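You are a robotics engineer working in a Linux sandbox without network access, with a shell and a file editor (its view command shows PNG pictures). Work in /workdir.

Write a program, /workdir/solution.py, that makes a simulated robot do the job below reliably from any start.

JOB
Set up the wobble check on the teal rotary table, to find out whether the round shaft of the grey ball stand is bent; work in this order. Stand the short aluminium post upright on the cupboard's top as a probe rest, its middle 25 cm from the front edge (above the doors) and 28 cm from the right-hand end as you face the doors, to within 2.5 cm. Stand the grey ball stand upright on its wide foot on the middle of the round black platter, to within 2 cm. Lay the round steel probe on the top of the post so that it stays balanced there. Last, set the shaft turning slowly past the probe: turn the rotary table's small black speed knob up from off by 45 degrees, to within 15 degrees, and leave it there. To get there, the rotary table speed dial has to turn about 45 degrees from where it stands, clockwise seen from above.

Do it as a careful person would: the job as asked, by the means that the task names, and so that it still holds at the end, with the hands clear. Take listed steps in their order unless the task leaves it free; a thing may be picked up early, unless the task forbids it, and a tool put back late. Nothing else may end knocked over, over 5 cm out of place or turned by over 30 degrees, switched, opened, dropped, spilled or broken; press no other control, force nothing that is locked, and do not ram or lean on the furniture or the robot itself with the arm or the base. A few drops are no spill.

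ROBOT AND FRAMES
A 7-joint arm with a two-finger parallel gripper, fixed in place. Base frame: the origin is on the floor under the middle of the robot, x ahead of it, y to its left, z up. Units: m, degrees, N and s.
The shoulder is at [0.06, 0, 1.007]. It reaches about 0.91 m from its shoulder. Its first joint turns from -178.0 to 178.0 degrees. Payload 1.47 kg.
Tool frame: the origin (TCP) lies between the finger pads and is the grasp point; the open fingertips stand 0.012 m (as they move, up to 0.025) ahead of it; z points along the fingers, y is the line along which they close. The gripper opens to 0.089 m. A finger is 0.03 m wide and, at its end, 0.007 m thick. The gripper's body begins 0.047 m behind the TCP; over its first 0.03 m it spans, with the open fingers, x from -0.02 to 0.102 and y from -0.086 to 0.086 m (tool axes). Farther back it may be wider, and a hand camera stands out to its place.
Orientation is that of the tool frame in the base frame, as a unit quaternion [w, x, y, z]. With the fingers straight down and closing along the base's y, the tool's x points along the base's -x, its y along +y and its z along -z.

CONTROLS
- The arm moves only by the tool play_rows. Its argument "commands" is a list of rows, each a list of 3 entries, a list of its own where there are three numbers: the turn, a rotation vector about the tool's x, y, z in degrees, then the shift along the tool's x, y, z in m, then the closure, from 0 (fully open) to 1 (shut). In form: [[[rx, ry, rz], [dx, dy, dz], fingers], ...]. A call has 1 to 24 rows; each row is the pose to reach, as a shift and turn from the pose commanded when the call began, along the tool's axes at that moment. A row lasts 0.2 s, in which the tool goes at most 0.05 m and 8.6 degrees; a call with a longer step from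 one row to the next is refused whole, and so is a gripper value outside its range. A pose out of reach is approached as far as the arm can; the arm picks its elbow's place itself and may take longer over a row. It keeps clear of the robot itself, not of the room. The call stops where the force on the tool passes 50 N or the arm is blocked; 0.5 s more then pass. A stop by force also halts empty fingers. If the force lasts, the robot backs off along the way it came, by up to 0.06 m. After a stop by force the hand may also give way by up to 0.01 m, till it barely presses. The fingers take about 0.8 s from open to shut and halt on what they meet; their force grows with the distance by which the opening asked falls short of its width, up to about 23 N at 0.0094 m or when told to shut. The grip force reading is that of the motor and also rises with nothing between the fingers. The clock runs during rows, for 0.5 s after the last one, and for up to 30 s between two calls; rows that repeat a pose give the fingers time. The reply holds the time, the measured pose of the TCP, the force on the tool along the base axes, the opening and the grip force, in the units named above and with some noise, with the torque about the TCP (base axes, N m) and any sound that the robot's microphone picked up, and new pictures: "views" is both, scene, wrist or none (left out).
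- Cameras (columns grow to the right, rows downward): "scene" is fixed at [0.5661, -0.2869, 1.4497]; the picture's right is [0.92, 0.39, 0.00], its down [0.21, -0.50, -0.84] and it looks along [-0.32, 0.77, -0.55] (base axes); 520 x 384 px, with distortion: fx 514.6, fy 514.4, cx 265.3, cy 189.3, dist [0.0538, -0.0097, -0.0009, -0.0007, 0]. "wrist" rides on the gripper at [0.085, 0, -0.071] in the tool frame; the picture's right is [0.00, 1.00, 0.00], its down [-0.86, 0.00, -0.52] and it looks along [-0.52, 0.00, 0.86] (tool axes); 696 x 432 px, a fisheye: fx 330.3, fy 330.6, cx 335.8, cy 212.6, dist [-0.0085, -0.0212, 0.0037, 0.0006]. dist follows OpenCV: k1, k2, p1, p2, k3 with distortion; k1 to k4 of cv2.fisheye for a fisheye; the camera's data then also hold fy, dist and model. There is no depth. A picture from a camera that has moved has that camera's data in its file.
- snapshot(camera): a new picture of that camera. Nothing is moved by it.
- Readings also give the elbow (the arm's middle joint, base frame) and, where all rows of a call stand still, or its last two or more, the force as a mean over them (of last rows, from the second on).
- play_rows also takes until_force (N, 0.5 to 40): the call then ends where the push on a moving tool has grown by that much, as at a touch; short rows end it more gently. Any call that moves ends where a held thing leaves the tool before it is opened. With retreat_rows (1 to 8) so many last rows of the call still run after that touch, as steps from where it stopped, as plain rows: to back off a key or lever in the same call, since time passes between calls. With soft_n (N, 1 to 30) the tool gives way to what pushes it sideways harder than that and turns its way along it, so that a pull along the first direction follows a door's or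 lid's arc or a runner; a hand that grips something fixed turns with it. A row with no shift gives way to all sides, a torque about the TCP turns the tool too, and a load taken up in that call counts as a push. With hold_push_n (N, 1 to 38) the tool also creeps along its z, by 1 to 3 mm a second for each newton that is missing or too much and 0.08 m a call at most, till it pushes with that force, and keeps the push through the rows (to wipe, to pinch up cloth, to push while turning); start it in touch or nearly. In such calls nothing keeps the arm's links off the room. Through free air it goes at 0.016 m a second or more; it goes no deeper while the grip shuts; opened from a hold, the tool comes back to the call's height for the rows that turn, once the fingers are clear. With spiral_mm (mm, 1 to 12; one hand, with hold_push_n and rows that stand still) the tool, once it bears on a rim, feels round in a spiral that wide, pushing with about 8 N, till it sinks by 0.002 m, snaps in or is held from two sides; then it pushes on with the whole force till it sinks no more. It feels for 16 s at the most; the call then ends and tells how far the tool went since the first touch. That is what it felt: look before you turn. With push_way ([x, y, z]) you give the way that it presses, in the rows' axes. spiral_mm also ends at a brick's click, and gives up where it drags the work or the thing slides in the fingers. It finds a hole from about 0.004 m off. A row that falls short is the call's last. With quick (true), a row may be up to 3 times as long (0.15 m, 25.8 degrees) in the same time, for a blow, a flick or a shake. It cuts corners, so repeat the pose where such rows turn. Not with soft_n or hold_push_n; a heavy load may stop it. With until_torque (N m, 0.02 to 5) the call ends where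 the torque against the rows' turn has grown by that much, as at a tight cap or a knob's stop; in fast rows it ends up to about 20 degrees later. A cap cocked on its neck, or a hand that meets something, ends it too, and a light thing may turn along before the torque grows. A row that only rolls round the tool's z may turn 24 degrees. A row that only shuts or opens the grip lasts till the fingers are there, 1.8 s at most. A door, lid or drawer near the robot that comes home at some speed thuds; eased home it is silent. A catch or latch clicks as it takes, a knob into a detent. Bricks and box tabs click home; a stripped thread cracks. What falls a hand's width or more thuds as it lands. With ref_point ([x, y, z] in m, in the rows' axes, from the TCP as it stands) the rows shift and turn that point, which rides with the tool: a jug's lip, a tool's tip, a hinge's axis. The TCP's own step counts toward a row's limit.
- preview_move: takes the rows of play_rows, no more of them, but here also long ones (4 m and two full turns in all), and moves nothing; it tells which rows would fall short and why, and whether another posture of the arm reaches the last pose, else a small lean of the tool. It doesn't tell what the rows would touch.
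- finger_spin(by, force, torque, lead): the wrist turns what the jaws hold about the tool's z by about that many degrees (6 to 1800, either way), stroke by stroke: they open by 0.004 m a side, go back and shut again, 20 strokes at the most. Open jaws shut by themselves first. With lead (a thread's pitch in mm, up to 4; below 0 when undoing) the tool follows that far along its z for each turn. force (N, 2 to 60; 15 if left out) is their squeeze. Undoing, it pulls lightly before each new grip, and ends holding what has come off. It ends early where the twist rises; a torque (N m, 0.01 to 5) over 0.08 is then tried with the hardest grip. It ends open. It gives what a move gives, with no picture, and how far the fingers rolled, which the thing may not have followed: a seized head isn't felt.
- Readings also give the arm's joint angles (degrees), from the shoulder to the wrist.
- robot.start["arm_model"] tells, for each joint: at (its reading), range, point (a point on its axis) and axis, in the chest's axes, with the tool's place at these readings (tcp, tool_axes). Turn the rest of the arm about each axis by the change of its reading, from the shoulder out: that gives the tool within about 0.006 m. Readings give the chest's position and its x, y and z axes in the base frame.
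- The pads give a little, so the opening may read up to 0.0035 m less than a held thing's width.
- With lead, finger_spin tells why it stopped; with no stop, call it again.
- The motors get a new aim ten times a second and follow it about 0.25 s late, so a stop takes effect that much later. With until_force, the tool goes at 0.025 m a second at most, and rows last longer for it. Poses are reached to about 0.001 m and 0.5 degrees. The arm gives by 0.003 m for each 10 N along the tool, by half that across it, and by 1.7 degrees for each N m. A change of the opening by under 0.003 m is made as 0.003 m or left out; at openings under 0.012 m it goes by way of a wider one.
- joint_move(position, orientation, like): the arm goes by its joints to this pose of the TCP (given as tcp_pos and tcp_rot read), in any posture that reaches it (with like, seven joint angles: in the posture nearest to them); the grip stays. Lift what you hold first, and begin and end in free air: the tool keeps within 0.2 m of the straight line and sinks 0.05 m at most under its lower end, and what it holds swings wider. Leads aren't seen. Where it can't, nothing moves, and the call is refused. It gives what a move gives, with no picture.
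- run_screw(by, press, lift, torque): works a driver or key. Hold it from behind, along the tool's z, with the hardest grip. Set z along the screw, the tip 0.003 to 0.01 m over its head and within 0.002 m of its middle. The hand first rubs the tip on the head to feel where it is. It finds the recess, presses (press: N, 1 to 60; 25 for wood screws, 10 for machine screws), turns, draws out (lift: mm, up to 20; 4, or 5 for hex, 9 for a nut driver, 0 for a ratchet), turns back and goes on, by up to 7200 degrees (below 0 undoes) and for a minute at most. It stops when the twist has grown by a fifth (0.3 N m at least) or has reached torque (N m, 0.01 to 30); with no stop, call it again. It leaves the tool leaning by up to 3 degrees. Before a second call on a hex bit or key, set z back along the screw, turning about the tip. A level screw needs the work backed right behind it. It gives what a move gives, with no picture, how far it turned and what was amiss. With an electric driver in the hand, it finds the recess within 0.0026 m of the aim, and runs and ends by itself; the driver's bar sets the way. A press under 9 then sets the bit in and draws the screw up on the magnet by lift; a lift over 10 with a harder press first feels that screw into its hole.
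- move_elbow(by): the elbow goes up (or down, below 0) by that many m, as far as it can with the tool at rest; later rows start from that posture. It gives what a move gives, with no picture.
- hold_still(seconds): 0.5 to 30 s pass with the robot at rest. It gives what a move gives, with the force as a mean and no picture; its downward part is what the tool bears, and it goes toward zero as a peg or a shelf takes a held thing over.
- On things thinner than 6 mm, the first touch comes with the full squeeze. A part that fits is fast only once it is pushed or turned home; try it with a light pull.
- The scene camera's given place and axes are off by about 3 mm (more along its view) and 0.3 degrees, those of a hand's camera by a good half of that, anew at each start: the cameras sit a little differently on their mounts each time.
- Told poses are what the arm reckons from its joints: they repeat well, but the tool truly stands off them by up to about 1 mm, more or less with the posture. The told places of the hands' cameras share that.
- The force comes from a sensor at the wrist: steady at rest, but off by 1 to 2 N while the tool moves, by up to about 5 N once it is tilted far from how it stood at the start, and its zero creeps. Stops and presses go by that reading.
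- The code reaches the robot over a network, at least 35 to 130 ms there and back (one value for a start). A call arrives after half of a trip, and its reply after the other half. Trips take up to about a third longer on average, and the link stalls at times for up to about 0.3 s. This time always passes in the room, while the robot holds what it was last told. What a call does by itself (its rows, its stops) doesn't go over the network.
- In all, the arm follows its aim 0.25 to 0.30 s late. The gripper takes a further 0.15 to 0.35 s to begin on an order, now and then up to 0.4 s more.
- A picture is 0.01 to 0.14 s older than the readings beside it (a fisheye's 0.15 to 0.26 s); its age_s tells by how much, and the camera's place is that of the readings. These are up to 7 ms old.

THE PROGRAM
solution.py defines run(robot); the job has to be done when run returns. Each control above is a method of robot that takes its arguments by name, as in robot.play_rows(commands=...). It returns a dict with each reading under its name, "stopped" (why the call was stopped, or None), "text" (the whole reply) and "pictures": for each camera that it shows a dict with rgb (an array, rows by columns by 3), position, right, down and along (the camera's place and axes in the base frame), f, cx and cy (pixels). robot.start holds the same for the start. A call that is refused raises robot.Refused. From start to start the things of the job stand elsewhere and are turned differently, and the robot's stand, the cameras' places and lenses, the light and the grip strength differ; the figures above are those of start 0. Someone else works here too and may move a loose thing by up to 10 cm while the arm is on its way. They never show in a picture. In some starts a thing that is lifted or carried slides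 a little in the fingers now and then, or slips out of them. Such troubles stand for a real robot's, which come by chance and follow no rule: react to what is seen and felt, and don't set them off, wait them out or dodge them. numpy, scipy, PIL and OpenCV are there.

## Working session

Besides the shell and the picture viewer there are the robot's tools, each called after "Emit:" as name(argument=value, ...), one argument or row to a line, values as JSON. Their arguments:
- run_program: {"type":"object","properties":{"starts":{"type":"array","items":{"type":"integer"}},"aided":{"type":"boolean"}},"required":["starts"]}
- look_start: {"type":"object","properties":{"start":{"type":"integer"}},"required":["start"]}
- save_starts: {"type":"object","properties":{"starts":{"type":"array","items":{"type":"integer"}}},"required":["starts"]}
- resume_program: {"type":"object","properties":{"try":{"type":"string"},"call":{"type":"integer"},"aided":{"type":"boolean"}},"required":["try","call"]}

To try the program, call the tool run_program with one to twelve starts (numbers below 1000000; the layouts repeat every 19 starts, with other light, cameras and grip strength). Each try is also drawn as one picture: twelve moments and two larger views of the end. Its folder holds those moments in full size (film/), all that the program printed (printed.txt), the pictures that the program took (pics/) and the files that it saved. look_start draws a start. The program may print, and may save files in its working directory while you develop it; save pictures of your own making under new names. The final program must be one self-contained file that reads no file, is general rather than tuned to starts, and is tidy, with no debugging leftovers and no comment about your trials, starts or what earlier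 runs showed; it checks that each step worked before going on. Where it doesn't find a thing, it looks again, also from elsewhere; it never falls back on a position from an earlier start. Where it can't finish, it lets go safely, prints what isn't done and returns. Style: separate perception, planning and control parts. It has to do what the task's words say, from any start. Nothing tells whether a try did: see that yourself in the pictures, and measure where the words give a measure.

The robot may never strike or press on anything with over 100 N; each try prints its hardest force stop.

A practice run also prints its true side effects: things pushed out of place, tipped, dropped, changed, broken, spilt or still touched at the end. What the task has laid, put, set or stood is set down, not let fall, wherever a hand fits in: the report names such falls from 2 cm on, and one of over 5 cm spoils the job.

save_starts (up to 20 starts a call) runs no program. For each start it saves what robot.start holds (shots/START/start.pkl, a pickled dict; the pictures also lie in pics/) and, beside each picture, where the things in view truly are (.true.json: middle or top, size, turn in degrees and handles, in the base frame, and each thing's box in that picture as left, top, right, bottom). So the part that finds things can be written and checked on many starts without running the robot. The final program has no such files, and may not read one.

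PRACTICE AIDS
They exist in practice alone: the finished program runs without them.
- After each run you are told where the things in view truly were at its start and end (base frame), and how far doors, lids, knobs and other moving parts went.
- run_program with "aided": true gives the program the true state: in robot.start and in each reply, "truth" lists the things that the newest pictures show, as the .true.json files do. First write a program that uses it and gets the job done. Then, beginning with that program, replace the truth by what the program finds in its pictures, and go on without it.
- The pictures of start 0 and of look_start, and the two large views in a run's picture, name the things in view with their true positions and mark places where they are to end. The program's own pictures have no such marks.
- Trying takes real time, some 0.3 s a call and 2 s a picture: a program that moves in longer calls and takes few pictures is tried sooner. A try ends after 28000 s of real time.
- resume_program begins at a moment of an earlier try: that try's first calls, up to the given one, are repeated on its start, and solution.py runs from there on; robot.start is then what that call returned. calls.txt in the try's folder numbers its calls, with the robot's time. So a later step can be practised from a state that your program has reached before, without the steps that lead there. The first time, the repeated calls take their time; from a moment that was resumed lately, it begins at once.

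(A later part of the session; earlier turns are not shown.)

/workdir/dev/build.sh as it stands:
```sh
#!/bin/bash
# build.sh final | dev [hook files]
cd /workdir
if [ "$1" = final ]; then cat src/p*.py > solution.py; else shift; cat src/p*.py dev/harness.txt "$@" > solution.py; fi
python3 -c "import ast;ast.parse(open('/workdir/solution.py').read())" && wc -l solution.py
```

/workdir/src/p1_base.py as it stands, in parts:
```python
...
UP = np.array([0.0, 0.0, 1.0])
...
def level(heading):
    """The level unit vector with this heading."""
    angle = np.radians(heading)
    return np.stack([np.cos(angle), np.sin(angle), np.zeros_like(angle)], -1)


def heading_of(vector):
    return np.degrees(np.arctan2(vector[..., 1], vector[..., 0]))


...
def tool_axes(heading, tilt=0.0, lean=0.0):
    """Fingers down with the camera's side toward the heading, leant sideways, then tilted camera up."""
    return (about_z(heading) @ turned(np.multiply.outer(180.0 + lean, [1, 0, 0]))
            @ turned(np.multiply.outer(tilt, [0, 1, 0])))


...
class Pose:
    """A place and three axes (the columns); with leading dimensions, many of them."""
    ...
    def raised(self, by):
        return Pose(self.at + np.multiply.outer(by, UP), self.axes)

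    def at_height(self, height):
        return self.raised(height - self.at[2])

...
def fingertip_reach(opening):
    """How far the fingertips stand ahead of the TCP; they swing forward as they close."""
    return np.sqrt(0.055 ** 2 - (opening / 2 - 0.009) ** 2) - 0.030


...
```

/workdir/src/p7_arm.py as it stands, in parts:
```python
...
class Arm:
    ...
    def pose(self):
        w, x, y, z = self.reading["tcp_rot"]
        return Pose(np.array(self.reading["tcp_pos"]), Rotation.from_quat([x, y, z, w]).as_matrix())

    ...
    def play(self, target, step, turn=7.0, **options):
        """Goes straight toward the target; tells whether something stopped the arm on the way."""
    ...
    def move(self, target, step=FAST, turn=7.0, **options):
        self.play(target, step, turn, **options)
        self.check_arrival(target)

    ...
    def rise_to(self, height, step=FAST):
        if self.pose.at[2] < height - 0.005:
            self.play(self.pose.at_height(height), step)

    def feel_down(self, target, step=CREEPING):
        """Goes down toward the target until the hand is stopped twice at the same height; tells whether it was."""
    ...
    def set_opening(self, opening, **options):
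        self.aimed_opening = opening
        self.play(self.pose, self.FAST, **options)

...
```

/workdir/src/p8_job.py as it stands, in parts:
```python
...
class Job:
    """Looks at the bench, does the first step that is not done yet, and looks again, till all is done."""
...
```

Emit:
run_program(
  starts=[3000,3001,3002,3003,3004,3005,3006,3007,3008,3009,3010,3011],
)

```text
start 3000: the program ran to its end; ended at 200 s after 94 calls; force stops 0; side effects: none; picture: runs/040_start3000/film.png
truly, at the start (base frame, m): short aluminium post middle [0.525, 0.22, 0.924], turned 180.0 degrees; side cupboard top top [0.506, 0.72, 0.82], turned -90.0 degrees; grey ball stand middle [0.489, 0.417, 0.851], turned -146.0 degrees; platter top top [0.525, 0.22, 0.884], turned 180.0 degrees; steel probe middle [0.391, 0.408, 0.828], turned 152.0 degrees; short post top top [0.525, 0.22, 0.964], turned 168.0 degrees; rotary table speed dial middle [0.4, 0.22, 0.887], turned to 0.0 degrees (shut 0.0, open 180.0); rotary table platter middle [0.525, 0.22, 0.88], turned to -0.0 degrees (shut 0.0, open 360.0); rotary table middle [0.48, 0.22, 0.847], turned 180.0 degrees
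truly, at the end (base frame, m): short aluminium post middle [0.524, 0.353, 0.86], turned 180.0 degrees; side cupboard top top [0.506, 0.72, 0.82], turned -90.0 degrees; grey ball stand middle [0.525, 0.221, 0.915], turned -161.0 degrees; platter top top [0.525, 0.22, 0.884], turned -180.0 degrees; steel probe middle [0.526, 0.355, 0.908], turned 90.0 degrees; short post top top [0.524, 0.353, 0.9], turned 168.0 degrees; rotary table speed dial middle [0.4, 0.22, 0.887], turned to 45.2 degrees (shut 0.0, open 180.0); rotary table platter middle [0.525, 0.22, 0.88], turned to 0.2 degrees (shut 0.0, open 360.0); rotary table middle [0.48, 0.22, 0.847], turned 180.0 degrees; rotary table plug middle [0.738, 0.36, 0.95], turned -90.0 degrees; rotary table cord middle [0.681, 0.304, 0.845]; right charger spring contact middle [0.396, 0.512, 0.844], slid to -0.0 (shut 0.0, open 0.003); charger plug middle [0.738, 0.5, 0.95], turned -90.0 degrees; battery charger middle [0.42, 0.54, 0.833], turned 180.0 degrees; charger cord middle [0.624, 0.53, 0.84]; left charger spring contact middle [0.397, 0.568, 0.844], slid to -0.0 (shut 0.0, open 0.003)
truly, parts that move: rotary table speed dial turns from 0 (shut) to 180 (open) degrees: 0 at the start, 0 to 45.2 on the way, 45.2 at the end; rotary table platter turns from 0 (shut) to 360 (open) degrees: -0 at the start, -0.1 to 0.2 on the way, 0.2 at the end; right charger spring contact slides from 0 (shut) to 3 (open) mm: -0 at the start, -0 to -0 on the way, -0 at the end; left charger spring contact slides from 0 (shut) to 3 (open) mm: -0 at the start, -0 to -0 on the way, -0 at the end
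The wobble check is set up.

start 3001: the program ran to its end; ended at 204 s after 94 calls; force stops 0; side effects: none; picture: runs/040_start3001/film.png
truly, at the start (base frame, m): short aluminium post middle [0.531, 0.31, 0.924], turned 171.0 degrees; side cupboard top top [0.506, 0.77, 0.82], turned -90.0 degrees; grey ball stand middle [0.464, 0.418, 0.851], turned -74.0 degrees; platter top top [0.525, 0.27, 0.884], turned 180.0 degrees; steel probe middle [0.35, 0.45, 0.828], turned -90.0 degrees; short post top top [0.531, 0.31, 0.964], turned 159.0 degrees; rotary table speed dial middle [0.4, 0.27, 0.887], turned to 0.0 degrees (shut 0.0, open 180.0); rotary table platter middle [0.525, 0.27, 0.88], turned to -0.0 degrees (shut 0.0, open 360.0); rotary table middle [0.48, 0.27, 0.847], turned 180.0 degrees
truly, at the end (base frame, m): short aluminium post middle [0.524, 0.401, 0.86], turned -150.0 degrees; side cupboard top top [0.506, 0.77, 0.82], turned -90.0 degrees; grey ball stand middle [0.525, 0.268, 0.915], turned -92.0 degrees; platter top top [0.525, 0.27, 0.884], turned 180.0 degrees; steel probe middle [0.523, 0.4, 0.908], turned -90.0 degrees; short post top top [0.524, 0.401, 0.9], turned -162.0 degrees; rotary table speed dial middle [0.4, 0.27, 0.887], turned to 45.1 degrees (shut 0.0, open 180.0); rotary table platter middle [0.525, 0.27, 0.88], turned to -0.4 degrees (shut 0.0, open 360.0); rotary table middle [0.48, 0.27, 0.847], turned 180.0 degrees; rotary table plug middle [0.738, 0.41, 0.95], turned -90.0 degrees; rotary table cord middle [0.681, 0.354, 0.845]; charger plug middle [0.738, 0.55, 0.95], turned -90.0 degrees; right charger spring contact middle [0.396, 0.562, 0.844], slid to -0.0 (shut 0.0, open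 0.003); battery charger middle [0.42, 0.59, 0.833], turned 180.0 degrees; charger cord middle [0.624, 0.58, 0.84]; left charger spring contact middle [0.397, 0.618, 0.844], slid to -0.0 (shut 0.0, open 0.003)
truly, parts that move: rotary table speed dial turns from 0 (shut) to 180 (open) degrees: 0 at the start, 0 to 45.1 on the way, 45.1 at the end; rotary table platter turns from 0 (shut) to 360 (open) degrees: -0 at the start, -1.3 to -0 on the way, -0.4 at the end; right charger spring contact slides from 0 (shut) to 3 (open) mm: -0 at the start, -0 to -0 on the way, -0 at the end; left charger spring contact slides from 0 (shut) to 3 (open) mm: -0 at the start, -0 to -0 on the way, -0 at the end; right side cupboard door turns from 0 (shut) to 108 (open) degrees: 0 at the start, 0 to 0 on the way, 0 at the end
The wobble check is set up.

start 3002: the program ran to its end; ended at 209 s after 94 calls; force stops 0; side effects: none; picture: runs/040_start3002/film.png
truly, at the start (base frame, m): short aluminium post middle [0.509, 0.29, 0.924], turned 97.0 degrees; side cupboard top top [0.506, 0.77, 0.82], turned -90.0 degrees; grey ball stand middle [0.455, 0.419, 0.851], turned 151.0 degrees; platter top top [0.525, 0.27, 0.884], turned 180.0 degrees; steel probe middle [0.333, 0.434, 0.828], turned 106.0 degrees; short post top top [0.509, 0.29, 0.964], turned 85.0 degrees; rotary table speed dial middle [0.4, 0.27, 0.887], turned to 0.0 degrees (shut 0.0, open 180.0); rotary table platter middle [0.525, 0.27, 0.88], turned to -0.0 degrees (shut 0.0, open 360.0); rotary table middle [0.48, 0.27, 0.847], turned 180.0 degrees
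truly, at the end (base frame, m): short aluminium post middle [0.525, 0.402, 0.86], turned 90.0 degrees; side cupboard top top [0.506, 0.77, 0.82], turned -90.0 degrees; grey ball stand middle [0.525, 0.268, 0.915], turned 136.0 degrees; platter top top [0.525, 0.27, 0.884], turned 179.0 degrees; steel probe middle [0.522, 0.399, 0.908], turned 89.0 degrees; short post top top [0.525, 0.402, 0.9], turned 78.0 degrees; rotary table speed dial middle [0.4, 0.27, 0.887], turned to 45.0 degrees (shut 0.0, open 180.0); rotary table platter middle [0.525, 0.27, 0.88], turned to -0.9 degrees (shut 0.0, open 360.0); rotary table middle [0.48, 0.27, 0.847], turned 180.0 degrees; rotary table plug middle [0.738, 0.41, 0.95], turned -90.0 degrees; rotary table cord middle [0.681, 0.354, 0.845]; right charger spring contact middle [0.396, 0.562, 0.844], slid to -0.0 (shut 0.0, open 0.003); charger plug middle [0.738, 0.55, 0.95], turned -90.0 degrees; battery charger middle [0.42, 0.59, 0.833], turned 180.0 degrees; charger cord middle [0.624, 0.58, 0.84]; left charger spring contact middle [0.397, 0.618, 0.844], slid to -0.0 (shut 0.0, open 0.003)
truly, parts that move: rotary table speed dial turns from 0 (shut) to 180 (open) degrees: 0 at the start, 0 to 45 on the way, 45 at the end; rotary table platter turns from 0 (shut) to 360 (open) degrees: -0 at the start, -0.9 to 0.1 on the way, -0.9 at the end; left charger spring contact slides from 0 (shut) to 3 (open) mm: -0 at the start, -0 to -0 on the way, -0 at the end; right charger spring contact slides from 0 (shut) to 3 (open) mm: -0 at the start, -0 to -0 on the way, -0 at the end
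The wobble check is set up.

start 3003: the program ran to its end; ended at 209 s after 94 calls; force stops 0; side effects: none; picture: runs/040_start3003/film.png
truly, at the start (base frame, m): short aluminium post middle [0.492, 0.263, 0.924], turned -111.0 degrees; side cupboard top top [0.506, 0.77, 0.82], turned -90.0 degrees; grey ball stand middle [0.455, 0.423, 0.851], turned -155.0 degrees; platter top top [0.525, 0.27, 0.884], turned 180.0 degrees; steel probe middle [0.363, 0.45, 0.828], turned 12.0 degrees; short post top top [0.492, 0.263, 0.964], turned -123.0 degrees; rotary table speed dial middle [0.4, 0.27, 0.887], turned to 0.0 degrees (shut 0.0, open 180.0); rotary table platter middle [0.525, 0.27, 0.88], turned to 0.0 degrees (shut 0.0, open 360.0); rotary table middle [0.48, 0.27, 0.847], turned 180.0 degrees
truly, at the end (base frame, m): short aluminium post middle [0.525, 0.401, 0.86], turned -90.0 degrees; side cupboard top top [0.506, 0.77, 0.82], turned -90.0 degrees; grey ball stand middle [0.524, 0.269, 0.915], turned -170.0 degrees; platter top top [0.525, 0.27, 0.884], turned -179.0 degrees; steel probe middle [0.523, 0.399, 0.908], turned 90.0 degrees; short post top top [0.525, 0.401, 0.9], turned -102.0 degrees; rotary table speed dial middle [0.4, 0.27, 0.887], turned to 45.4 degrees (shut 0.0, open 180.0); rotary table platter middle [0.525, 0.27, 0.88], turned to 0.9 degrees (shut 0.0, open 360.0); rotary table middle [0.48, 0.27, 0.847], turned -180.0 degrees; rotary table plug middle [0.738, 0.41, 0.95], turned -90.0 degrees; rotary table cord middle [0.681, 0.354, 0.845]; charger plug middle [0.738, 0.55, 0.95], turned -90.0 degrees; battery charger middle [0.42, 0.59, 0.833], turned -180.0 degrees; charger cord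 middle [0.623, 0.58, 0.84]; left charger spring contact middle [0.396, 0.618, 0.844], slid to -0.0 (shut 0.0, open 0.003)
truly, parts that move: rotary table speed dial turns from 0 (shut) to 180 (open) degrees: 0 at the start, 0 to 45.4 on the way, 45.4 at the end; rotary table platter turns from 0 (shut) to 360 (open) degrees: 0 at the start, 0 to 1.1 on the way, 0.9 at the end; left charger spring contact slides from 0 (shut) to 3 (open) mm: -0 at the start, -0 to -0 on the way, -0 at the end; right charger spring contact slides from 0 (shut) to 3 (open) mm: -0 at the start, -0 to -0 on the way, -0 at the end
The wobble check is set up.

start 3004: the program ran to its end; ended at 275 s after 127 calls; force stops 0; side effects: none; picture: runs/040_start3004/film.png
truly, at the start (base frame, m): short aluminium post middle [0.499, 0.292, 0.924], turned 34.0 degrees; side cupboard top top [0.506, 0.77, 0.82], turned -90.0 degrees; grey ball stand middle [0.441, 0.408, 0.851], turned 159.0 degrees; platter top top [0.525, 0.27, 0.884], turned 180.0 degrees; steel probe middle [0.35, 0.45, 0.828], turned -90.0 degrees; short post top top [0.499, 0.292, 0.964], turned 22.0 degrees; rotary table speed dial middle [0.4, 0.27, 0.887], turned to 0.0 degrees (shut 0.0, open 180.0); rotary table platter middle [0.525, 0.27, 0.88], turned to -0.0 degrees (shut 0.0, open 360.0); rotary table middle [0.48, 0.27, 0.847], turned 180.0 degrees
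truly, at the end (base frame, m): short aluminium post middle [0.526, 0.403, 0.86], turned 0.0 degrees; side cupboard top top [0.506, 0.77, 0.82], turned -90.0 degrees; grey ball stand middle [0.524, 0.271, 0.915], turned 143.0 degrees; platter top top [0.525, 0.27, 0.884], turned 160.0 degrees; steel probe middle [0.526, 0.403, 0.908], turned -90.0 degrees; short post top top [0.526, 0.403, 0.9], turned -12.0 degrees; rotary table speed dial middle [0.4, 0.27, 0.887], turned to 44.4 degrees (shut 0.0, open 180.0); rotary table platter middle [0.525, 0.27, 0.88], turned to -20.0 degrees (shut 0.0, open 360.0); rotary table middle [0.48, 0.27, 0.847], turned 180.0 degrees; rotary table plug middle [0.738, 0.41, 0.95], turned -90.0 degrees; rotary table cord middle [0.681, 0.354, 0.845]; right charger spring contact middle [0.396, 0.562, 0.844], slid to -0.0 (shut 0.0, open 0.003); charger plug middle [0.738, 0.55, 0.95], turned -90.0 degrees; battery charger middle [0.42, 0.59, 0.833], turned 180.0 degrees; charger cord middle [0.624, 0.58, 0.84]; left charger spring contact middle [0.397, 0.618, 0.844], slid to -0.0 (shut 0.0, open 0.003)
truly, parts that move: rotary table speed dial turns from 0 (shut) to 180 (open) degrees: 0 at the start, 0 to 44.6 on the way, 44.4 at the end; rotary table platter turns from 0 (shut) to 360 (open) degrees: -0 at the start, -20.2 to 1.9 on the way, -20 at the end; left charger spring contact slides from 0 (shut) to 3 (open) mm: -0 at the start, -0 to -0 on the way, -0 at the end; right charger spring contact slides from 0 (shut) to 3 (open) mm: -0 at the start, -0 to -0 on the way, -0 at the end; right side cupboard door turns from 0 (shut) to 108 (open) degrees: 0 at the start, 0 to 0 on the way, 0 at the end
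Trouble: the post slipped out of the fingers.
Trouble: the probe slipped out of the fingers.
The wobble check is set up.

start 3005: the program ran to its end; ended at 206 s after 94 calls; force stops 0; side effects: none; picture: runs/040_start3005/film.png
truly, at the start (base frame, m): short aluminium post middle [0.508, 0.158, 0.924], turned -2.0 degrees; side cupboard top top [0.506, 0.67, 0.82], turned -90.0 degrees; grey ball stand middle [0.453, 0.362, 0.851], turned 97.0 degrees; platter top top [0.525, 0.17, 0.884], turned 180.0 degrees; steel probe middle [0.36, 0.331, 0.828], turned 55.0 degrees; short post top top [0.508, 0.158, 0.964], turned -14.0 degrees; rotary table speed dial middle [0.4, 0.17, 0.887], turned to 0.0 degrees (shut 0.0, open 180.0); rotary table middle [0.48, 0.17, 0.847], turned 180.0 degrees; rotary table platter middle [0.525, 0.17, 0.88], turned to 0.0 degrees (shut 0.0, open 360.0)
truly, at the end (base frame, m): short aluminium post middle [0.526, 0.299, 0.86], turned 0.0 degrees; side cupboard top top [0.506, 0.67, 0.82], turned -90.0 degrees; grey ball stand middle [0.526, 0.167, 0.915], turned 67.0 degrees; platter top top [0.525, 0.17, 0.884], turned 180.0 degrees; steel probe middle [0.524, 0.295, 0.908], turned 90.0 degrees; short post top top [0.526, 0.299, 0.9], turned -12.0 degrees; rotary table speed dial middle [0.4, 0.17, 0.887], turned to 44.6 degrees (shut 0.0, open 180.0); rotary table platter middle [0.525, 0.17, 0.88], turned to -0.0 degrees (shut 0.0, open 360.0); rotary table middle [0.48, 0.17, 0.847], turned 180.0 degrees; rotary table plug middle [0.738, 0.31, 0.95], turned -90.0 degrees; rotary table cord middle [0.681, 0.254, 0.845]; charger plug middle [0.738, 0.45, 0.95], turned -90.0 degrees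; right charger spring contact middle [0.396, 0.462, 0.844], slid to -0.0 (shut 0.0, open 0.003); battery charger middle [0.42, 0.49, 0.833], turned 180.0 degrees; charger cord middle [0.624, 0.48, 0.84]; left charger spring contact middle [0.396, 0.518, 0.844], slid to -0.0 (shut 0.0, open 0.003)
truly, parts that move: rotary table speed dial turns from 0 (shut) to 180 (open) degrees: 0 at the start, 0 to 44.6 on the way, 44.6 at the end; rotary table platter turns from 0 (shut) to 360 (open) degrees: 0 at the start, 0 to 0 on the way, -0 at the end; left charger spring contact slides from 0 (shut) to 3 (open) mm: -0 at the start, -0 to -0 on the way, -0 at the end; right charger spring contact slides from 0 (shut) to 3 (open) mm: -0 at the start, -0 to -0 on the way, -0 at the end; right side cupboard door turns from 0 (shut) to 108 (open) degrees: 0 at the start, 0 to 0 on the way, 0 at the end
The wobble check is set up.

start 3006: the program ran to its end; ended at 227 s after 105 calls; force stops 0; side effects: none; picture: runs/040_start3006/film.png
truly, at the start (base frame, m): short aluminium post middle [0.527, 0.255, 0.924], turned -138.0 degrees; side cupboard top top [0.506, 0.72, 0.82], turned -90.0 degrees; grey ball stand middle [0.456, 0.362, 0.851], turned -107.0 degrees; platter top top [0.525, 0.22, 0.884], turned 180.0 degrees; steel probe middle [0.358, 0.389, 0.828], turned 44.0 degrees; short post top top [0.527, 0.255, 0.964], turned -150.0 degrees; rotary table speed dial middle [0.4, 0.22, 0.887], turned to 0.0 degrees (shut 0.0, open 180.0); right charger spring contact middle [0.396, 0.512, 0.844], slid to -0.0 (shut 0.0, open 0.003); left charger spring contact middle [0.397, 0.568, 0.844], slid to -0.0 (shut 0.0, open 0.003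); battery charger middle [0.42, 0.54, 0.833], turned 180.0 degrees; white rechargeable battery middle [0.37, 0.672, 0.831], turned 180.0 degrees; white rechargeable battery middle [0.37, 0.712, 0.831], turned 180.0 degrees; battery tray middle [0.37, 0.73, 0.828], turned 180.0 degrees
truly, at the end (base frame, m): short aluminium post middle [0.527, 0.35, 0.86], turned -90.0 degrees; side cupboard top top [0.506, 0.72, 0.82], turned -90.0 degrees; grey ball stand middle [0.524, 0.22, 0.915], turned -122.0 degrees; platter top top [0.525, 0.22, 0.884], turned 179.0 degrees; steel probe middle [0.529, 0.349, 0.908], turned 90.0 degrees; short post top top [0.527, 0.35, 0.9], turned -102.0 degrees; rotary table speed dial middle [0.4, 0.22, 0.887], turned to 45.2 degrees (shut 0.0, open 180.0); rotary table platter middle [0.525, 0.22, 0.88], turned to -1.3 degrees (shut 0.0, open 360.0); rotary table middle [0.48, 0.22, 0.847], turned 180.0 degrees; rotary table plug middle [0.738, 0.36, 0.95], turned -90.0 degrees; rotary table cord middle [0.681, 0.304, 0.845]; charger plug middle [0.738, 0.5, 0.95], turned -90.0 degrees; right charger spring contact middle [0.396, 0.512, 0.844], slid to -0.0 (shut 0.0, open 0.003); battery charger middle [0.42, 0.54, 0.833], turned 180.0 degrees; charger cord middle [0.624, 0.53, 0.84]; left charger spring contact middle [0.397, 0.568, 0.844], slid to -0.0 (shut 0.0, open 0.003)
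truly, parts that move: rotary table speed dial turns from 0 (shut) to 180 (open) degrees: 0 at the start, 0 to 45.2 on the way, 45.2 at the end; right charger spring contact slides from 0 (shut) to 3 (open) mm: -0 at the start, -0 to -0 on the way, -0 at the end; left charger spring contact slides from 0 (shut) to 3 (open) mm: -0 at the start, -0 to -0 on the way, -0 at the end; rotary table platter turns from 0 (shut) to 360 (open) degrees: -0 at the start, -1.3 to -0 on the way, -1.3 at the end; right side cupboard door turns from 0 (shut) to 108 (open) degrees: 0 at the start, 0 to 0 on the way, 0 at the end
Trouble: the probe is not where it was seen.
The wobble check is set up.

start 3007: the program ran to its end; ended at 231 s after 104 calls; force stops 0; side effects: none; picture: runs/040_start3007/film.png
truly, at the start (base frame, m): short aluminium post middle [0.485, 0.247, 0.924], turned 90.0 degrees; side cupboard top top [0.506, 0.72, 0.82], turned -90.0 degrees; grey ball stand middle [0.404, 0.366, 0.851], turned 18.0 degrees; steel probe middle [0.34, 0.381, 0.828], turned 81.0 degrees; short post top top [0.485, 0.247, 0.964], turned 78.0 degrees; rotary table speed dial middle [0.4, 0.22, 0.887], turned to 0.0 degrees (shut 0.0, open 180.0)
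truly, at the end (base frame, m): short aluminium post middle [0.524, 0.351, 0.86], turned 90.0 degrees; side cupboard top top [0.506, 0.72, 0.82], turned -90.0 degrees; grey ball stand middle [0.524, 0.219, 0.915], turned -10.0 degrees; platter top top [0.525, 0.22, 0.884], turned 179.0 degrees; steel probe middle [0.522, 0.348, 0.908], turned 90.0 degrees; short post top top [0.524, 0.351, 0.9], turned 78.0 degrees; rotary table speed dial middle [0.4, 0.22, 0.887], turned to 44.9 degrees (shut 0.0, open 180.0); rotary table platter middle [0.525, 0.22, 0.88], turned to -1.1 degrees (shut 0.0, open 360.0); rotary table middle [0.48, 0.22, 0.847], turned -180.0 degrees; rotary table plug middle [0.738, 0.36, 0.95], turned -90.0 degrees; rotary table cord middle [0.681, 0.304, 0.845]; right charger spring contact middle [0.396, 0.512, 0.844], slid to -0.0 (shut 0.0, open 0.003); charger plug middle [0.738, 0.5, 0.95], turned -90.0 degrees; battery charger middle [0.42, 0.54, 0.833], turned -180.0 degrees; charger cord middle [0.623, 0.53, 0.84]; left charger spring contact middle [0.396, 0.568, 0.844], slid to -0.0 (shut 0.0, open 0.003)
truly, parts that move: rotary table speed dial turns from 0 (shut) to 180 (open) degrees: 0 at the start, 0 to 44.9 on the way, 44.9 at the end; rotary table platter turns from 0 (shut) to 360 (open) degrees: -0 at the start, -1.1 to 0.2 on the way, -1.1 at the end; right charger spring contact slides from 0 (shut) to 3 (open) mm: -0 at the start, -0 to -0 on the way, -0 at the end; left charger spring contact slides from 0 (shut) to 3 (open) mm: -0 at the start, -0 to -0 on the way, -0 at the end; right side cupboard door turns from 0 (shut) to 108 (open) degrees: 0 at the start, 0 to 0 on the way, 0 at the end
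Trouble: the ball stand is not where it was seen.
The wobble check is set up.

start 3008: the program ran to its end; ended at 206 s after 94 calls; force stops 0; side effects: none; picture: runs/040_start3008/film.png
truly, at the start (base frame, m): short aluminium post middle [0.513, 0.244, 0.924], turned -17.0 degrees; side cupboard top top [0.506, 0.72, 0.82], turned -90.0 degrees; grey ball stand middle [0.479, 0.436, 0.851], turned -13.0 degrees; platter top top [0.525, 0.22, 0.884], turned 180.0 degrees; steel probe middle [0.352, 0.413, 0.828], turned -4.0 degrees; short post top top [0.513, 0.244, 0.964], turned -29.0 degrees; rotary table speed dial middle [0.4, 0.22, 0.887], turned to 0.0 degrees (shut 0.0, open 180.0)
truly, at the end (base frame, m): short aluminium post middle [0.525, 0.351, 0.86], turned 1.0 degrees; side cupboard top top [0.506, 0.72, 0.82], turned -90.0 degrees; grey ball stand middle [0.524, 0.218, 0.915], turned -28.0 degrees; platter top top [0.525, 0.22, 0.884], turned -178.0 degrees; steel probe middle [0.526, 0.35, 0.908], turned 90.0 degrees; short post top top [0.525, 0.351, 0.9], turned -11.0 degrees; rotary table speed dial middle [0.4, 0.22, 0.887], turned to 44.5 degrees (shut 0.0, open 180.0); rotary table platter middle [0.525, 0.22, 0.88], turned to 1.7 degrees (shut 0.0, open 360.0); rotary table middle [0.48, 0.22, 0.847], turned 180.0 degrees; rotary table plug middle [0.738, 0.36, 0.95], turned -90.0 degrees; rotary table cord middle [0.681, 0.304, 0.845]; charger plug middle [0.738, 0.5, 0.95], turned -90.0 degrees; right charger spring contact middle [0.396, 0.512, 0.844], slid to -0.0 (shut 0.0, open 0.003); battery charger middle [0.42, 0.54, 0.833], turned 180.0 degrees; charger cord middle [0.624, 0.53,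 0.84]; left charger spring contact middle [0.397, 0.568, 0.844], slid to -0.0 (shut 0.0, open 0.003)
truly, parts that move: rotary table speed dial turns from 0 (shut) to 180 (open) degrees: 0 at the start, 0 to 44.5 on the way, 44.5 at the end; rotary table platter turns from 0 (shut) to 360 (open) degrees: -0 at the start, -0 to 1.7 on the way, 1.7 at the end; left charger spring contact slides from 0 (shut) to 3 (open) mm: -0 at the start, -0 to -0 on the way, -0 at the end; right charger spring contact slides from 0 (shut) to 3 (open) mm: -0 at the start, -0 to -0 on the way, -0 at the end
The wobble check is set up.

start 3009: the program ran to its end; ended at 233 s after 105 calls; force stops 0; side effects: none; picture: runs/040_start3009/film.png
truly, at the start (base frame, m): short aluminium post middle [0.579, 0.227, 0.924], turned 111.0 degrees; side cupboard top top [0.506, 0.72, 0.82], turned -90.0 degrees; grey ball stand middle [0.494, 0.42, 0.851], turned -73.0 degrees; platter top top [0.525, 0.22, 0.884], turned 180.0 degrees; steel probe middle [0.4, 0.401, 0.828], turned -76.0 degrees; short post top top [0.579, 0.227, 0.964], turned 99.0 degrees; rotary table speed dial middle [0.4, 0.22, 0.887], turned to 0.0 degrees (shut 0.0, open 180.0); rotary table platter middle [0.525, 0.22, 0.88], turned to -0.0 degrees (shut 0.0, open 360.0); rotary table middle [0.48, 0.22, 0.847], turned 180.0 degrees
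truly, at the end (base frame, m): short aluminium post middle [0.527, 0.352, 0.86], turned 90.0 degrees; side cupboard top top [0.506, 0.72, 0.82], turned -90.0 degrees; grey ball stand middle [0.525, 0.22, 0.915], turned -88.0 degrees; platter top top [0.525, 0.22, 0.884], turned -179.0 degrees; steel probe middle [0.527, 0.352, 0.908], turned -90.0 degrees; short post top top [0.527, 0.352, 0.9], turned 78.0 degrees; rotary table speed dial middle [0.4, 0.22, 0.887], turned to 44.8 degrees (shut 0.0, open 180.0); rotary table platter middle [0.525, 0.22, 0.88], turned to 0.6 degrees (shut 0.0, open 360.0); rotary table middle [0.48, 0.22, 0.847], turned 180.0 degrees; rotary table plug middle [0.738, 0.36, 0.95], turned -90.0 degrees; rotary table cord middle [0.681, 0.304, 0.845]; charger plug middle [0.738, 0.5, 0.95], turned -90.0 degrees; right charger spring contact middle [0.396, 0.512, 0.844], slid to -0.0 (shut 0.0, open 0.003); battery charger middle [0.42, 0.54, 0.833], turned 180.0 degrees; charger cord middle [0.624, 0.53, 0.84]; left charger spring contact middle [0.397, 0.568, 0.844], slid to -0.0 (shut 0.0, open 0.003)
truly, parts that move: rotary table speed dial turns from 0 (shut) to 180 (open) degrees: 0 at the start, 0 to 44.8 on the way, 44.8 at the end; rotary table platter turns from 0 (shut) to 360 (open) degrees: -0 at the start, -0.5 to 0.6 on the way, 0.6 at the end; right charger spring contact slides from 0 (shut) to 3 (open) mm: -0 at the start, -0 to -0 on the way, -0 at the end; left charger spring contact slides from 0 (shut) to 3 (open) mm: -0 at the start, -0 to -0 on the way, -0 at the end; right side cupboard door turns from 0 (shut) to 108 (open) degrees: 0 at the start, 0 to 0 on the way, 0 at the end
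Trouble: the probe is not where it was seen.
The wobble check is set up.

start 3010: the program ran to its end; ended at 206 s after 94 calls; force stops 0; side effects: none; picture: runs/040_start3010/film.png
truly, at the start (base frame, m): short aluminium post middle [0.497, 0.219, 0.924], turned -72.0 degrees; side cupboard top top [0.506, 0.72, 0.82], turned -90.0 degrees; grey ball stand middle [0.457, 0.398, 0.851], turned -79.0 degrees; platter top top [0.525, 0.22, 0.884], turned 180.0 degrees; steel probe middle [0.392, 0.39, 0.828], turned 101.0 degrees; short post top top [0.497, 0.219, 0.964], turned -84.0 degrees; rotary table speed dial middle [0.4, 0.22, 0.887], turned to 0.0 degrees (shut 0.0, open 180.0); rotary table platter middle [0.525, 0.22, 0.88], turned to 0.0 degrees (shut 0.0, open 360.0); rotary table middle [0.48, 0.22, 0.847], turned 180.0 degrees
truly, at the end (base frame, m): short aluminium post middle [0.526, 0.354, 0.86], turned -89.0 degrees; side cupboard top top [0.506, 0.72, 0.82], turned -90.0 degrees; grey ball stand middle [0.525, 0.222, 0.915], turned -94.0 degrees; platter top top [0.525, 0.22, 0.884], turned 180.0 degrees; steel probe middle [0.526, 0.356, 0.908], turned 90.0 degrees; short post top top [0.526, 0.354, 0.9], turned -101.0 degrees; rotary table speed dial middle [0.4, 0.22, 0.887], turned to 45.3 degrees (shut 0.0, open 180.0); rotary table platter middle [0.525, 0.22, 0.88], turned to -0.1 degrees (shut 0.0, open 360.0); rotary table middle [0.48, 0.22, 0.847], turned 180.0 degrees; rotary table plug middle [0.738, 0.36, 0.95], turned -90.0 degrees; rotary table cord middle [0.681, 0.304, 0.845]; right charger spring contact middle [0.396, 0.512, 0.844], slid to -0.0 (shut 0.0, open 0.003); charger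 plug middle [0.738, 0.5, 0.95], turned -90.0 degrees; battery charger middle [0.42, 0.54, 0.833], turned 180.0 degrees; charger cord middle [0.624, 0.53, 0.84]
truly, parts that move: rotary table speed dial turns from 0 (shut) to 180 (open) degrees: 0 at the start, 0 to 45.3 on the way, 45.3 at the end; rotary table platter turns from 0 (shut) to 360 (open) degrees: 0 at the start, -0.4 to 0 on the way, -0.1 at the end; left charger spring contact slides from 0 (shut) to 3 (open) mm: -0 at the start, -0 to -0 on the way, -0 at the end; right charger spring contact slides from 0 (shut) to 3 (open) mm: -0 at the start, -0 to -0 on the way, -0 at the end
The wobble check is set up.

start 3011: the program ran to its end; ended at 208 s after 94 calls; force stops 0; side effects: none; picture: runs/040_start3011/film.png
truly, at the start (base frame, m): short aluminium post middle [0.522, 0.154, 0.924], turned -53.0 degrees; side cupboard top top [0.506, 0.67, 0.82], turned -90.0 degrees; grey ball stand middle [0.446, 0.327, 0.851], turned 107.0 degrees; platter top top [0.525, 0.17, 0.884], turned 180.0 degrees; steel probe middle [0.371, 0.333, 0.828], turned 110.0 degrees; short post top top [0.522, 0.154, 0.964], turned -65.0 degrees; rotary table speed dial middle [0.4, 0.17, 0.887], turned to 0.0 degrees (shut 0.0, open 180.0); rotary table platter middle [0.525, 0.17, 0.88], turned to 0.0 degrees (shut 0.0, open 360.0); rotary table middle [0.48, 0.17, 0.847], turned 180.0 degrees; rotary table plug middle [0.738, 0.31, 0.95], turned -90.0 degrees; rotary table cord middle [0.681, 0.254, 0.845]
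truly, at the end (base frame, m): short aluminium post middle [0.526, 0.301, 0.86], turned 0.0 degrees; side cupboard top top [0.506, 0.67, 0.82], turned -90.0 degrees; grey ball stand middle [0.524, 0.169, 0.915], turned 76.0 degrees; platter top top [0.525, 0.17, 0.884], turned 179.0 degrees; steel probe middle [0.525, 0.301, 0.908], turned 90.0 degrees; short post top top [0.526, 0.301, 0.9], turned -12.0 degrees; rotary table speed dial middle [0.4, 0.17, 0.887], turned to 46.1 degrees (shut 0.0, open 180.0); rotary table platter middle [0.525, 0.17, 0.88], turned to -1.1 degrees (shut 0.0, open 360.0); rotary table middle [0.48, 0.17, 0.847], turned 180.0 degrees; rotary table plug middle [0.738, 0.31, 0.95], turned -90.0 degrees; rotary table cord middle [0.681, 0.254, 0.845]; charger plug middle [0.738, 0.45, 0.95], turned -90.0 degrees; right charger spring contact middle [0.396, 0.462, 0.844], slid to -0.0 (shut 0.0, open 0.003); battery charger middle [0.42, 0.49, 0.833], turned 180.0 degrees; charger cord middle [0.624, 0.48, 0.84]; left charger spring contact middle [0.396, 0.518, 0.844], slid to -0.0 (shut 0.0, open 0.003)
truly, parts that move: rotary table speed dial turns from 0 (shut) to 180 (open) degrees: 0 at the start, 0 to 46.1 on the way, 46.1 at the end; rotary table platter turns from 0 (shut) to 360 (open) degrees: 0 at the start, -1.1 to 0 on the way, -1.1 at the end; right charger spring contact slides from 0 (shut) to 3 (open) mm: -0 at the start, -0 to -0 on the way, -0 at the end; left charger spring contact slides from 0 (shut) to 3 (open) mm: -0 at the start, -0 to -0 on the way, -0 at the end; right side cupboard door turns from 0 (shut) to 108 (open) degrees: 0 at the start, 0 to 0 on the way, 0 at the end
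The wobble check is set up.
```

View /workdir/runs/040_start3004/film.png

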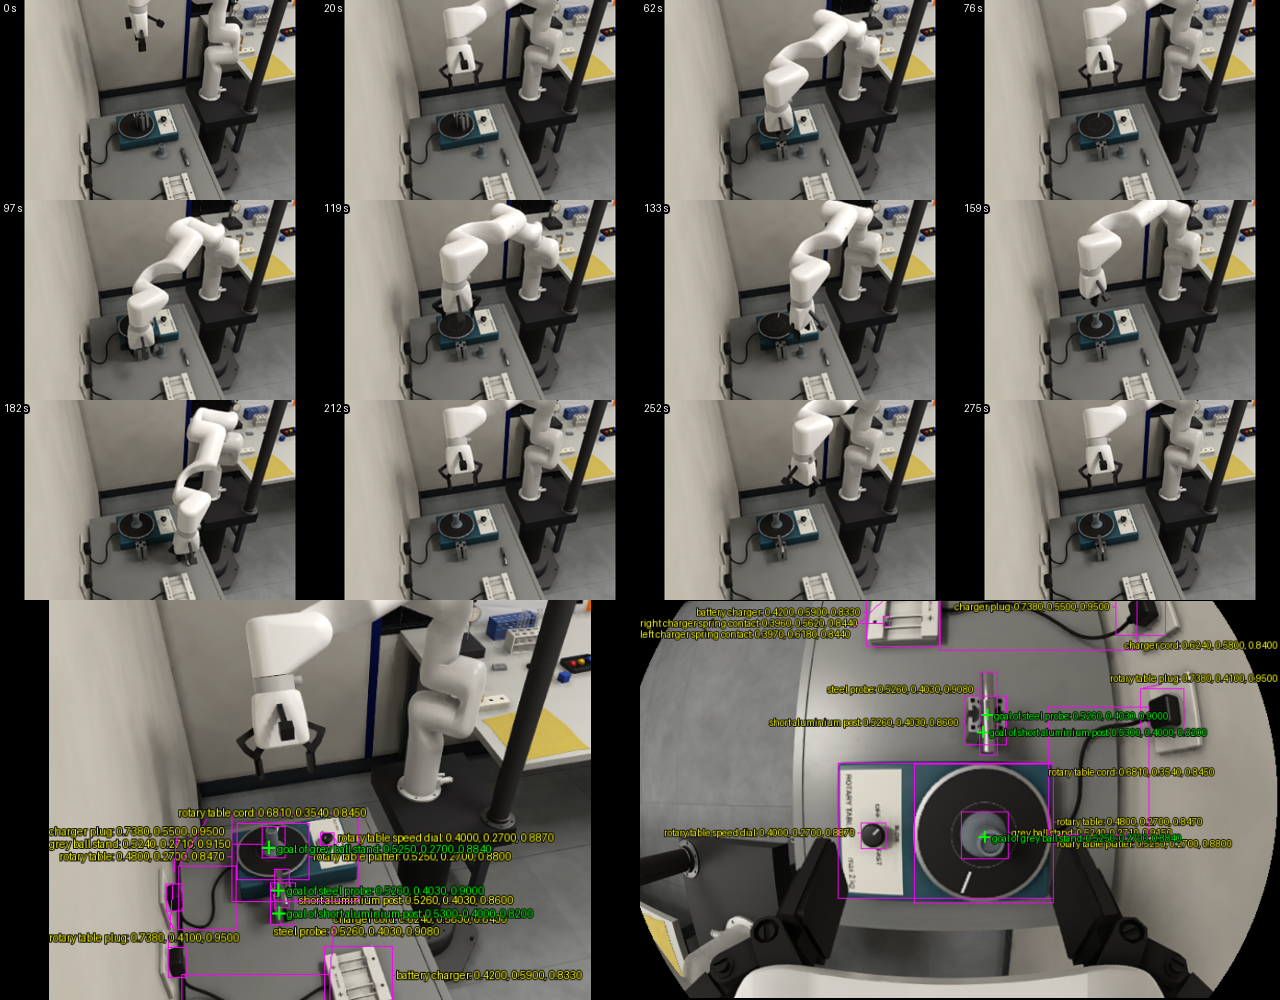

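```bash
cd /workdir; ls runs/040_start3004 runs/040_start3004/film; ls runs/040_start3004/pics | head -80 | tr '\n' ' '; cut -c1-200 runs/040_start3004/calls.txt | sed -n 1,45p
```

```text
runs/040_start3004:
calls.txt
film
film.png
pics
printed.txt
solution.py

runs/040_start3004/film:
00_0s.png
01_20s.png
02_62s.png
03_76s.png
04_97s.png
05_119s.png
06_133s.png
07_159s.png
08_182s.png
09_212s.png
10_252s.png
11_275s.png
000_scene.json 000_scene.png 000_wrist.json 000_wrist.png 003_wrist.json 003_wrist.png 005_wrist.json 005_wrist.png 007_wrist.json 007_wrist.png 010_wrist.json 010_wrist.png 014_wrist.json 014_wrist.png 016_wrist.json 016_wrist.png 029_wrist.json 029_wrist.png 032_wrist.json 032_wrist.png 036_wrist.json 036_wrist.png 038_wrist.json 038_wrist.png 057_wrist.json 057_wrist.png 060_wrist.json 060_wrist.png 064_wrist.json 064_wrist.png 066_wrist.json 066_wrist.png 084_wrist.json 084_wrist.png 087_wrist.json 087_wrist.png 090_wrist.json 090_wrist.png 092_wrist.json 092_wrist.png 105_wrist.json 105_wrist.png 107_wrist.json 107_wrist.png 111_wrist.json 111_wrist.png 113_wrist.json 113_wrist.png 131_wrist.json 131_wrist.png 133_wrist.json 133_wrist.png 137_wrist.json 137_wrist.png 146_wrist.json 146_wrist.png 150_wrist.json 150_wrist.png 152_wrist.json 152_wrist.png 1 12.0 s joint_move
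2 12.0 s snapshot
3 14.1 s joint_move
4 14.2 s snapshot
5 16.0 s joint_move
6 16.1 s snapshot
7 20.0 s joint_move
8 20.1 s snapshot
9 48.7 s preview_move
10 51.0 s play_rows
11 51.0 s snapshot
12 52.5 s play_rows
13 52.6 s snapshot
14 56.3 s play_rows
15 58.2 s play_rows
16 59.6 s play_rows
17 62.3 s play_rows
18 63.5 s play_rows
19 64.8 s play_rows
20 66.8 s play_rows
21 68.6 s play_rows
22 72.2 s joint_move
23 72.2 s snapshot
24 76.2 s joint_move
25 76.2 s snapshot
26 88.3 s preview_move
27 90.7 s play_rows
28 90.8 s snapshot
29 93.1 s play_rows
30 93.2 s snapshot
31 96.9 s play_rows
32 98.9 s play_rows
33 100.1 s play_rows
34 100.9 s play_rows
35 106.3 s play_rows
36 108.3 s play_rows
37 109.7 s play_rows
38 110.9 s play_rows
39 112.1 s play_rows
40 113.9 s play_rows
41 115.6 s play_rows
42 116.8 s play_rows
43 118.6 s play_rows
44 122.1 s joint_move
45 122.2 s snapshot
```

```bash
cd /workdir; python3 - <<'E'
from PIL import Image
d='runs/040_start3004/pics/'
n=['010','014','032','060','087','152']
im=Image.new('RGB',(696*3*2//3,432*2*2//3))
for i,k in enumerate(n):
    im.paste(Image.open(d+k+'_wrist.png').resize((464,288)),((i%3)*464,(i//3)*288))
im.save('dev/a.png')
E
```

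```text
(no output)
```

View /workdir/dev/a.png

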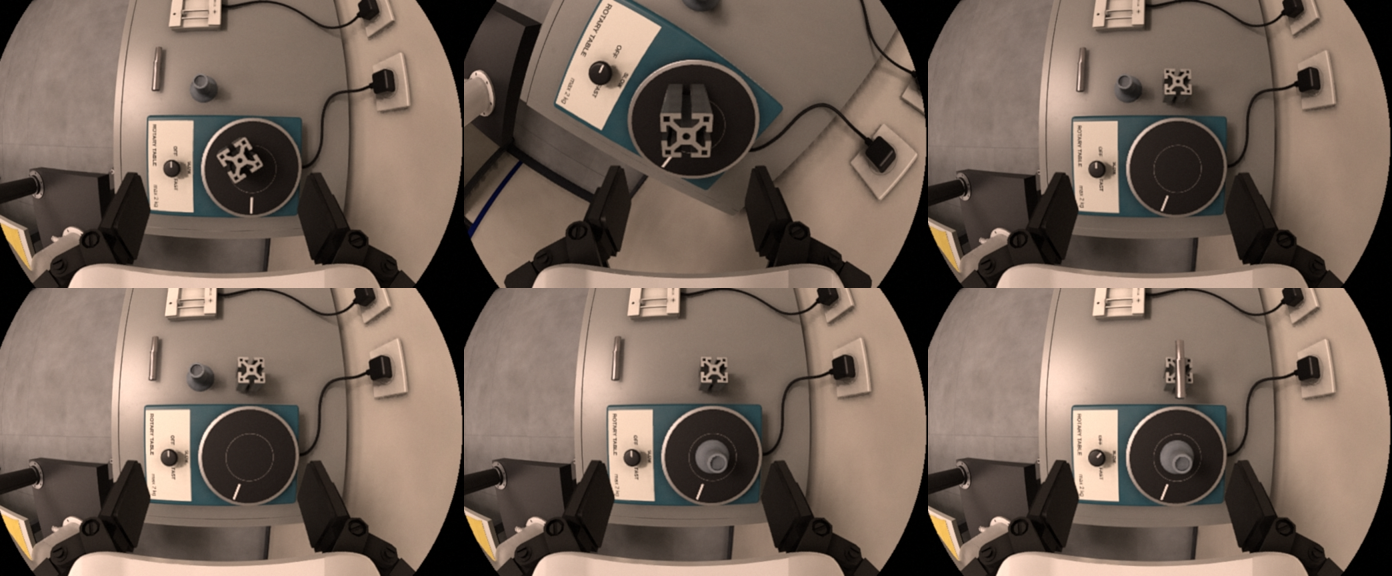

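```bash
cd /workdir; cat > dev/hook_platter.txt <<'E'
# turns the platter with a fingertip after the job
_run0 = Job.run
def _run1(self):
    _run0(self)
    arm, t = self.arm, self.world.bench.table
    arm.set_opening(0.0)
    def at(a): return Pose(t.at + 0.062 * level(a) + (fingertip_reach(0.0) + 0.0) * UP, tool_axes(a + 0.0))
    a0 = heading_of(t.axes[:, 0]) - 110
    arm.move(at(a0).at_height(self.travel_height))
    arm.move(at(a0).raised(0.02))
    arm.feel_down(at(a0).raised(-0.012))
    z = arm.pose.at[2] - 0.0005
    for a in range(10, 71, 10):
        arm.play(at(a0 + a).at_height(z), 0.004)
    arm.rise_to(self.travel_height)
Job.run = _run1
E
dev/build.sh dev dev/hook_platter.txt
```

```text
1801 solution.py
```

Emit:
run_program(
  starts=[67],
  aided=true,
)

```text
start 67: the program ran to its end; ended at 225 s after 108 calls; force stops 0; side effects: none; picture: runs/041_start67/film.png
truly, at the start (base frame, m): short aluminium post middle [0.519, 0.277, 0.924], turned 84.0 degrees; side cupboard top top [0.506, 0.72, 0.82], turned -90.0 degrees; grey ball stand middle [0.462, 0.382, 0.851], turned -148.0 degrees; platter top top [0.525, 0.22, 0.884], turned 180.0 degrees; steel probe middle [0.384, 0.402, 0.828], turned -86.0 degrees; short post top top [0.519, 0.277, 0.964], turned 72.0 degrees; rotary table speed dial middle [0.4, 0.22, 0.887], turned to 0.0 degrees (shut 0.0, open 180.0); rotary table platter middle [0.525, 0.22, 0.88], turned to -0.0 degrees (shut 0.0, open 360.0); rotary table middle [0.48, 0.22, 0.847], turned 180.0 degrees
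truly, at the end (base frame, m): short aluminium post middle [0.526, 0.349, 0.86], turned 89.0 degrees; side cupboard top top [0.506, 0.72, 0.82], turned -90.0 degrees; grey ball stand middle [0.526, 0.219, 0.915], turned -96.0 degrees; platter top top [0.525, 0.22, 0.884], turned -115.0 degrees; steel probe middle [0.525, 0.349, 0.908], turned -90.0 degrees; short post top top [0.526, 0.349, 0.9], turned 77.0 degrees; rotary table speed dial middle [0.4, 0.22, 0.887], turned to 45.7 degrees (shut 0.0, open 180.0); rotary table platter middle [0.525, 0.22, 0.88], turned to 65.2 degrees (shut 0.0, open 360.0); rotary table middle [0.48, 0.22, 0.847], turned 180.0 degrees; rotary table plug middle [0.738, 0.36, 0.95], turned -90.0 degrees; rotary table cord middle [0.681, 0.304, 0.845]; charger plug middle [0.738, 0.5, 0.95], turned -90.0 degrees; charger cord middle [0.624, 0.53, 0.84]; right charger spring contact middle [0.396, 0.512, 0.844], slid to -0.0 (shut 0.0, open 0.003)
truly, parts that move: rotary table speed dial turns from 0 (shut) to 180 (open) degrees: 0 at the start, 0 to 45.7 on the way, 45.7 at the end; rotary table platter turns from 0 (shut) to 360 (open) degrees: -0 at the start, -2.3 to 66.2 on the way, 65.2 at the end; right charger spring contact slides from 0 (shut) to 3 (open) mm: -0 at the start, -0 to -0 on the way, -0 at the end; left charger spring contact slides from 0 (shut) to 3 (open) mm: -0 at the start, -0 to -0 on the way, -0 at the end; right side cupboard door turns from 0 (shut) to 108 (open) degrees: 0 at the start, 0 to 0 on the way, 0 at the end
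The wobble check is set up.; real 263; 0 slips
```

```bash
cd /workdir; dev/build.sh final; md5sum solution.py /tmp/final_v1.py
```

```text
1707 solution.py
ccc7ff12287520d193f0822ac6708032  solution.py
ccc7ff12287520d193f0822ac6708032  /tmp/final_v1.py
```

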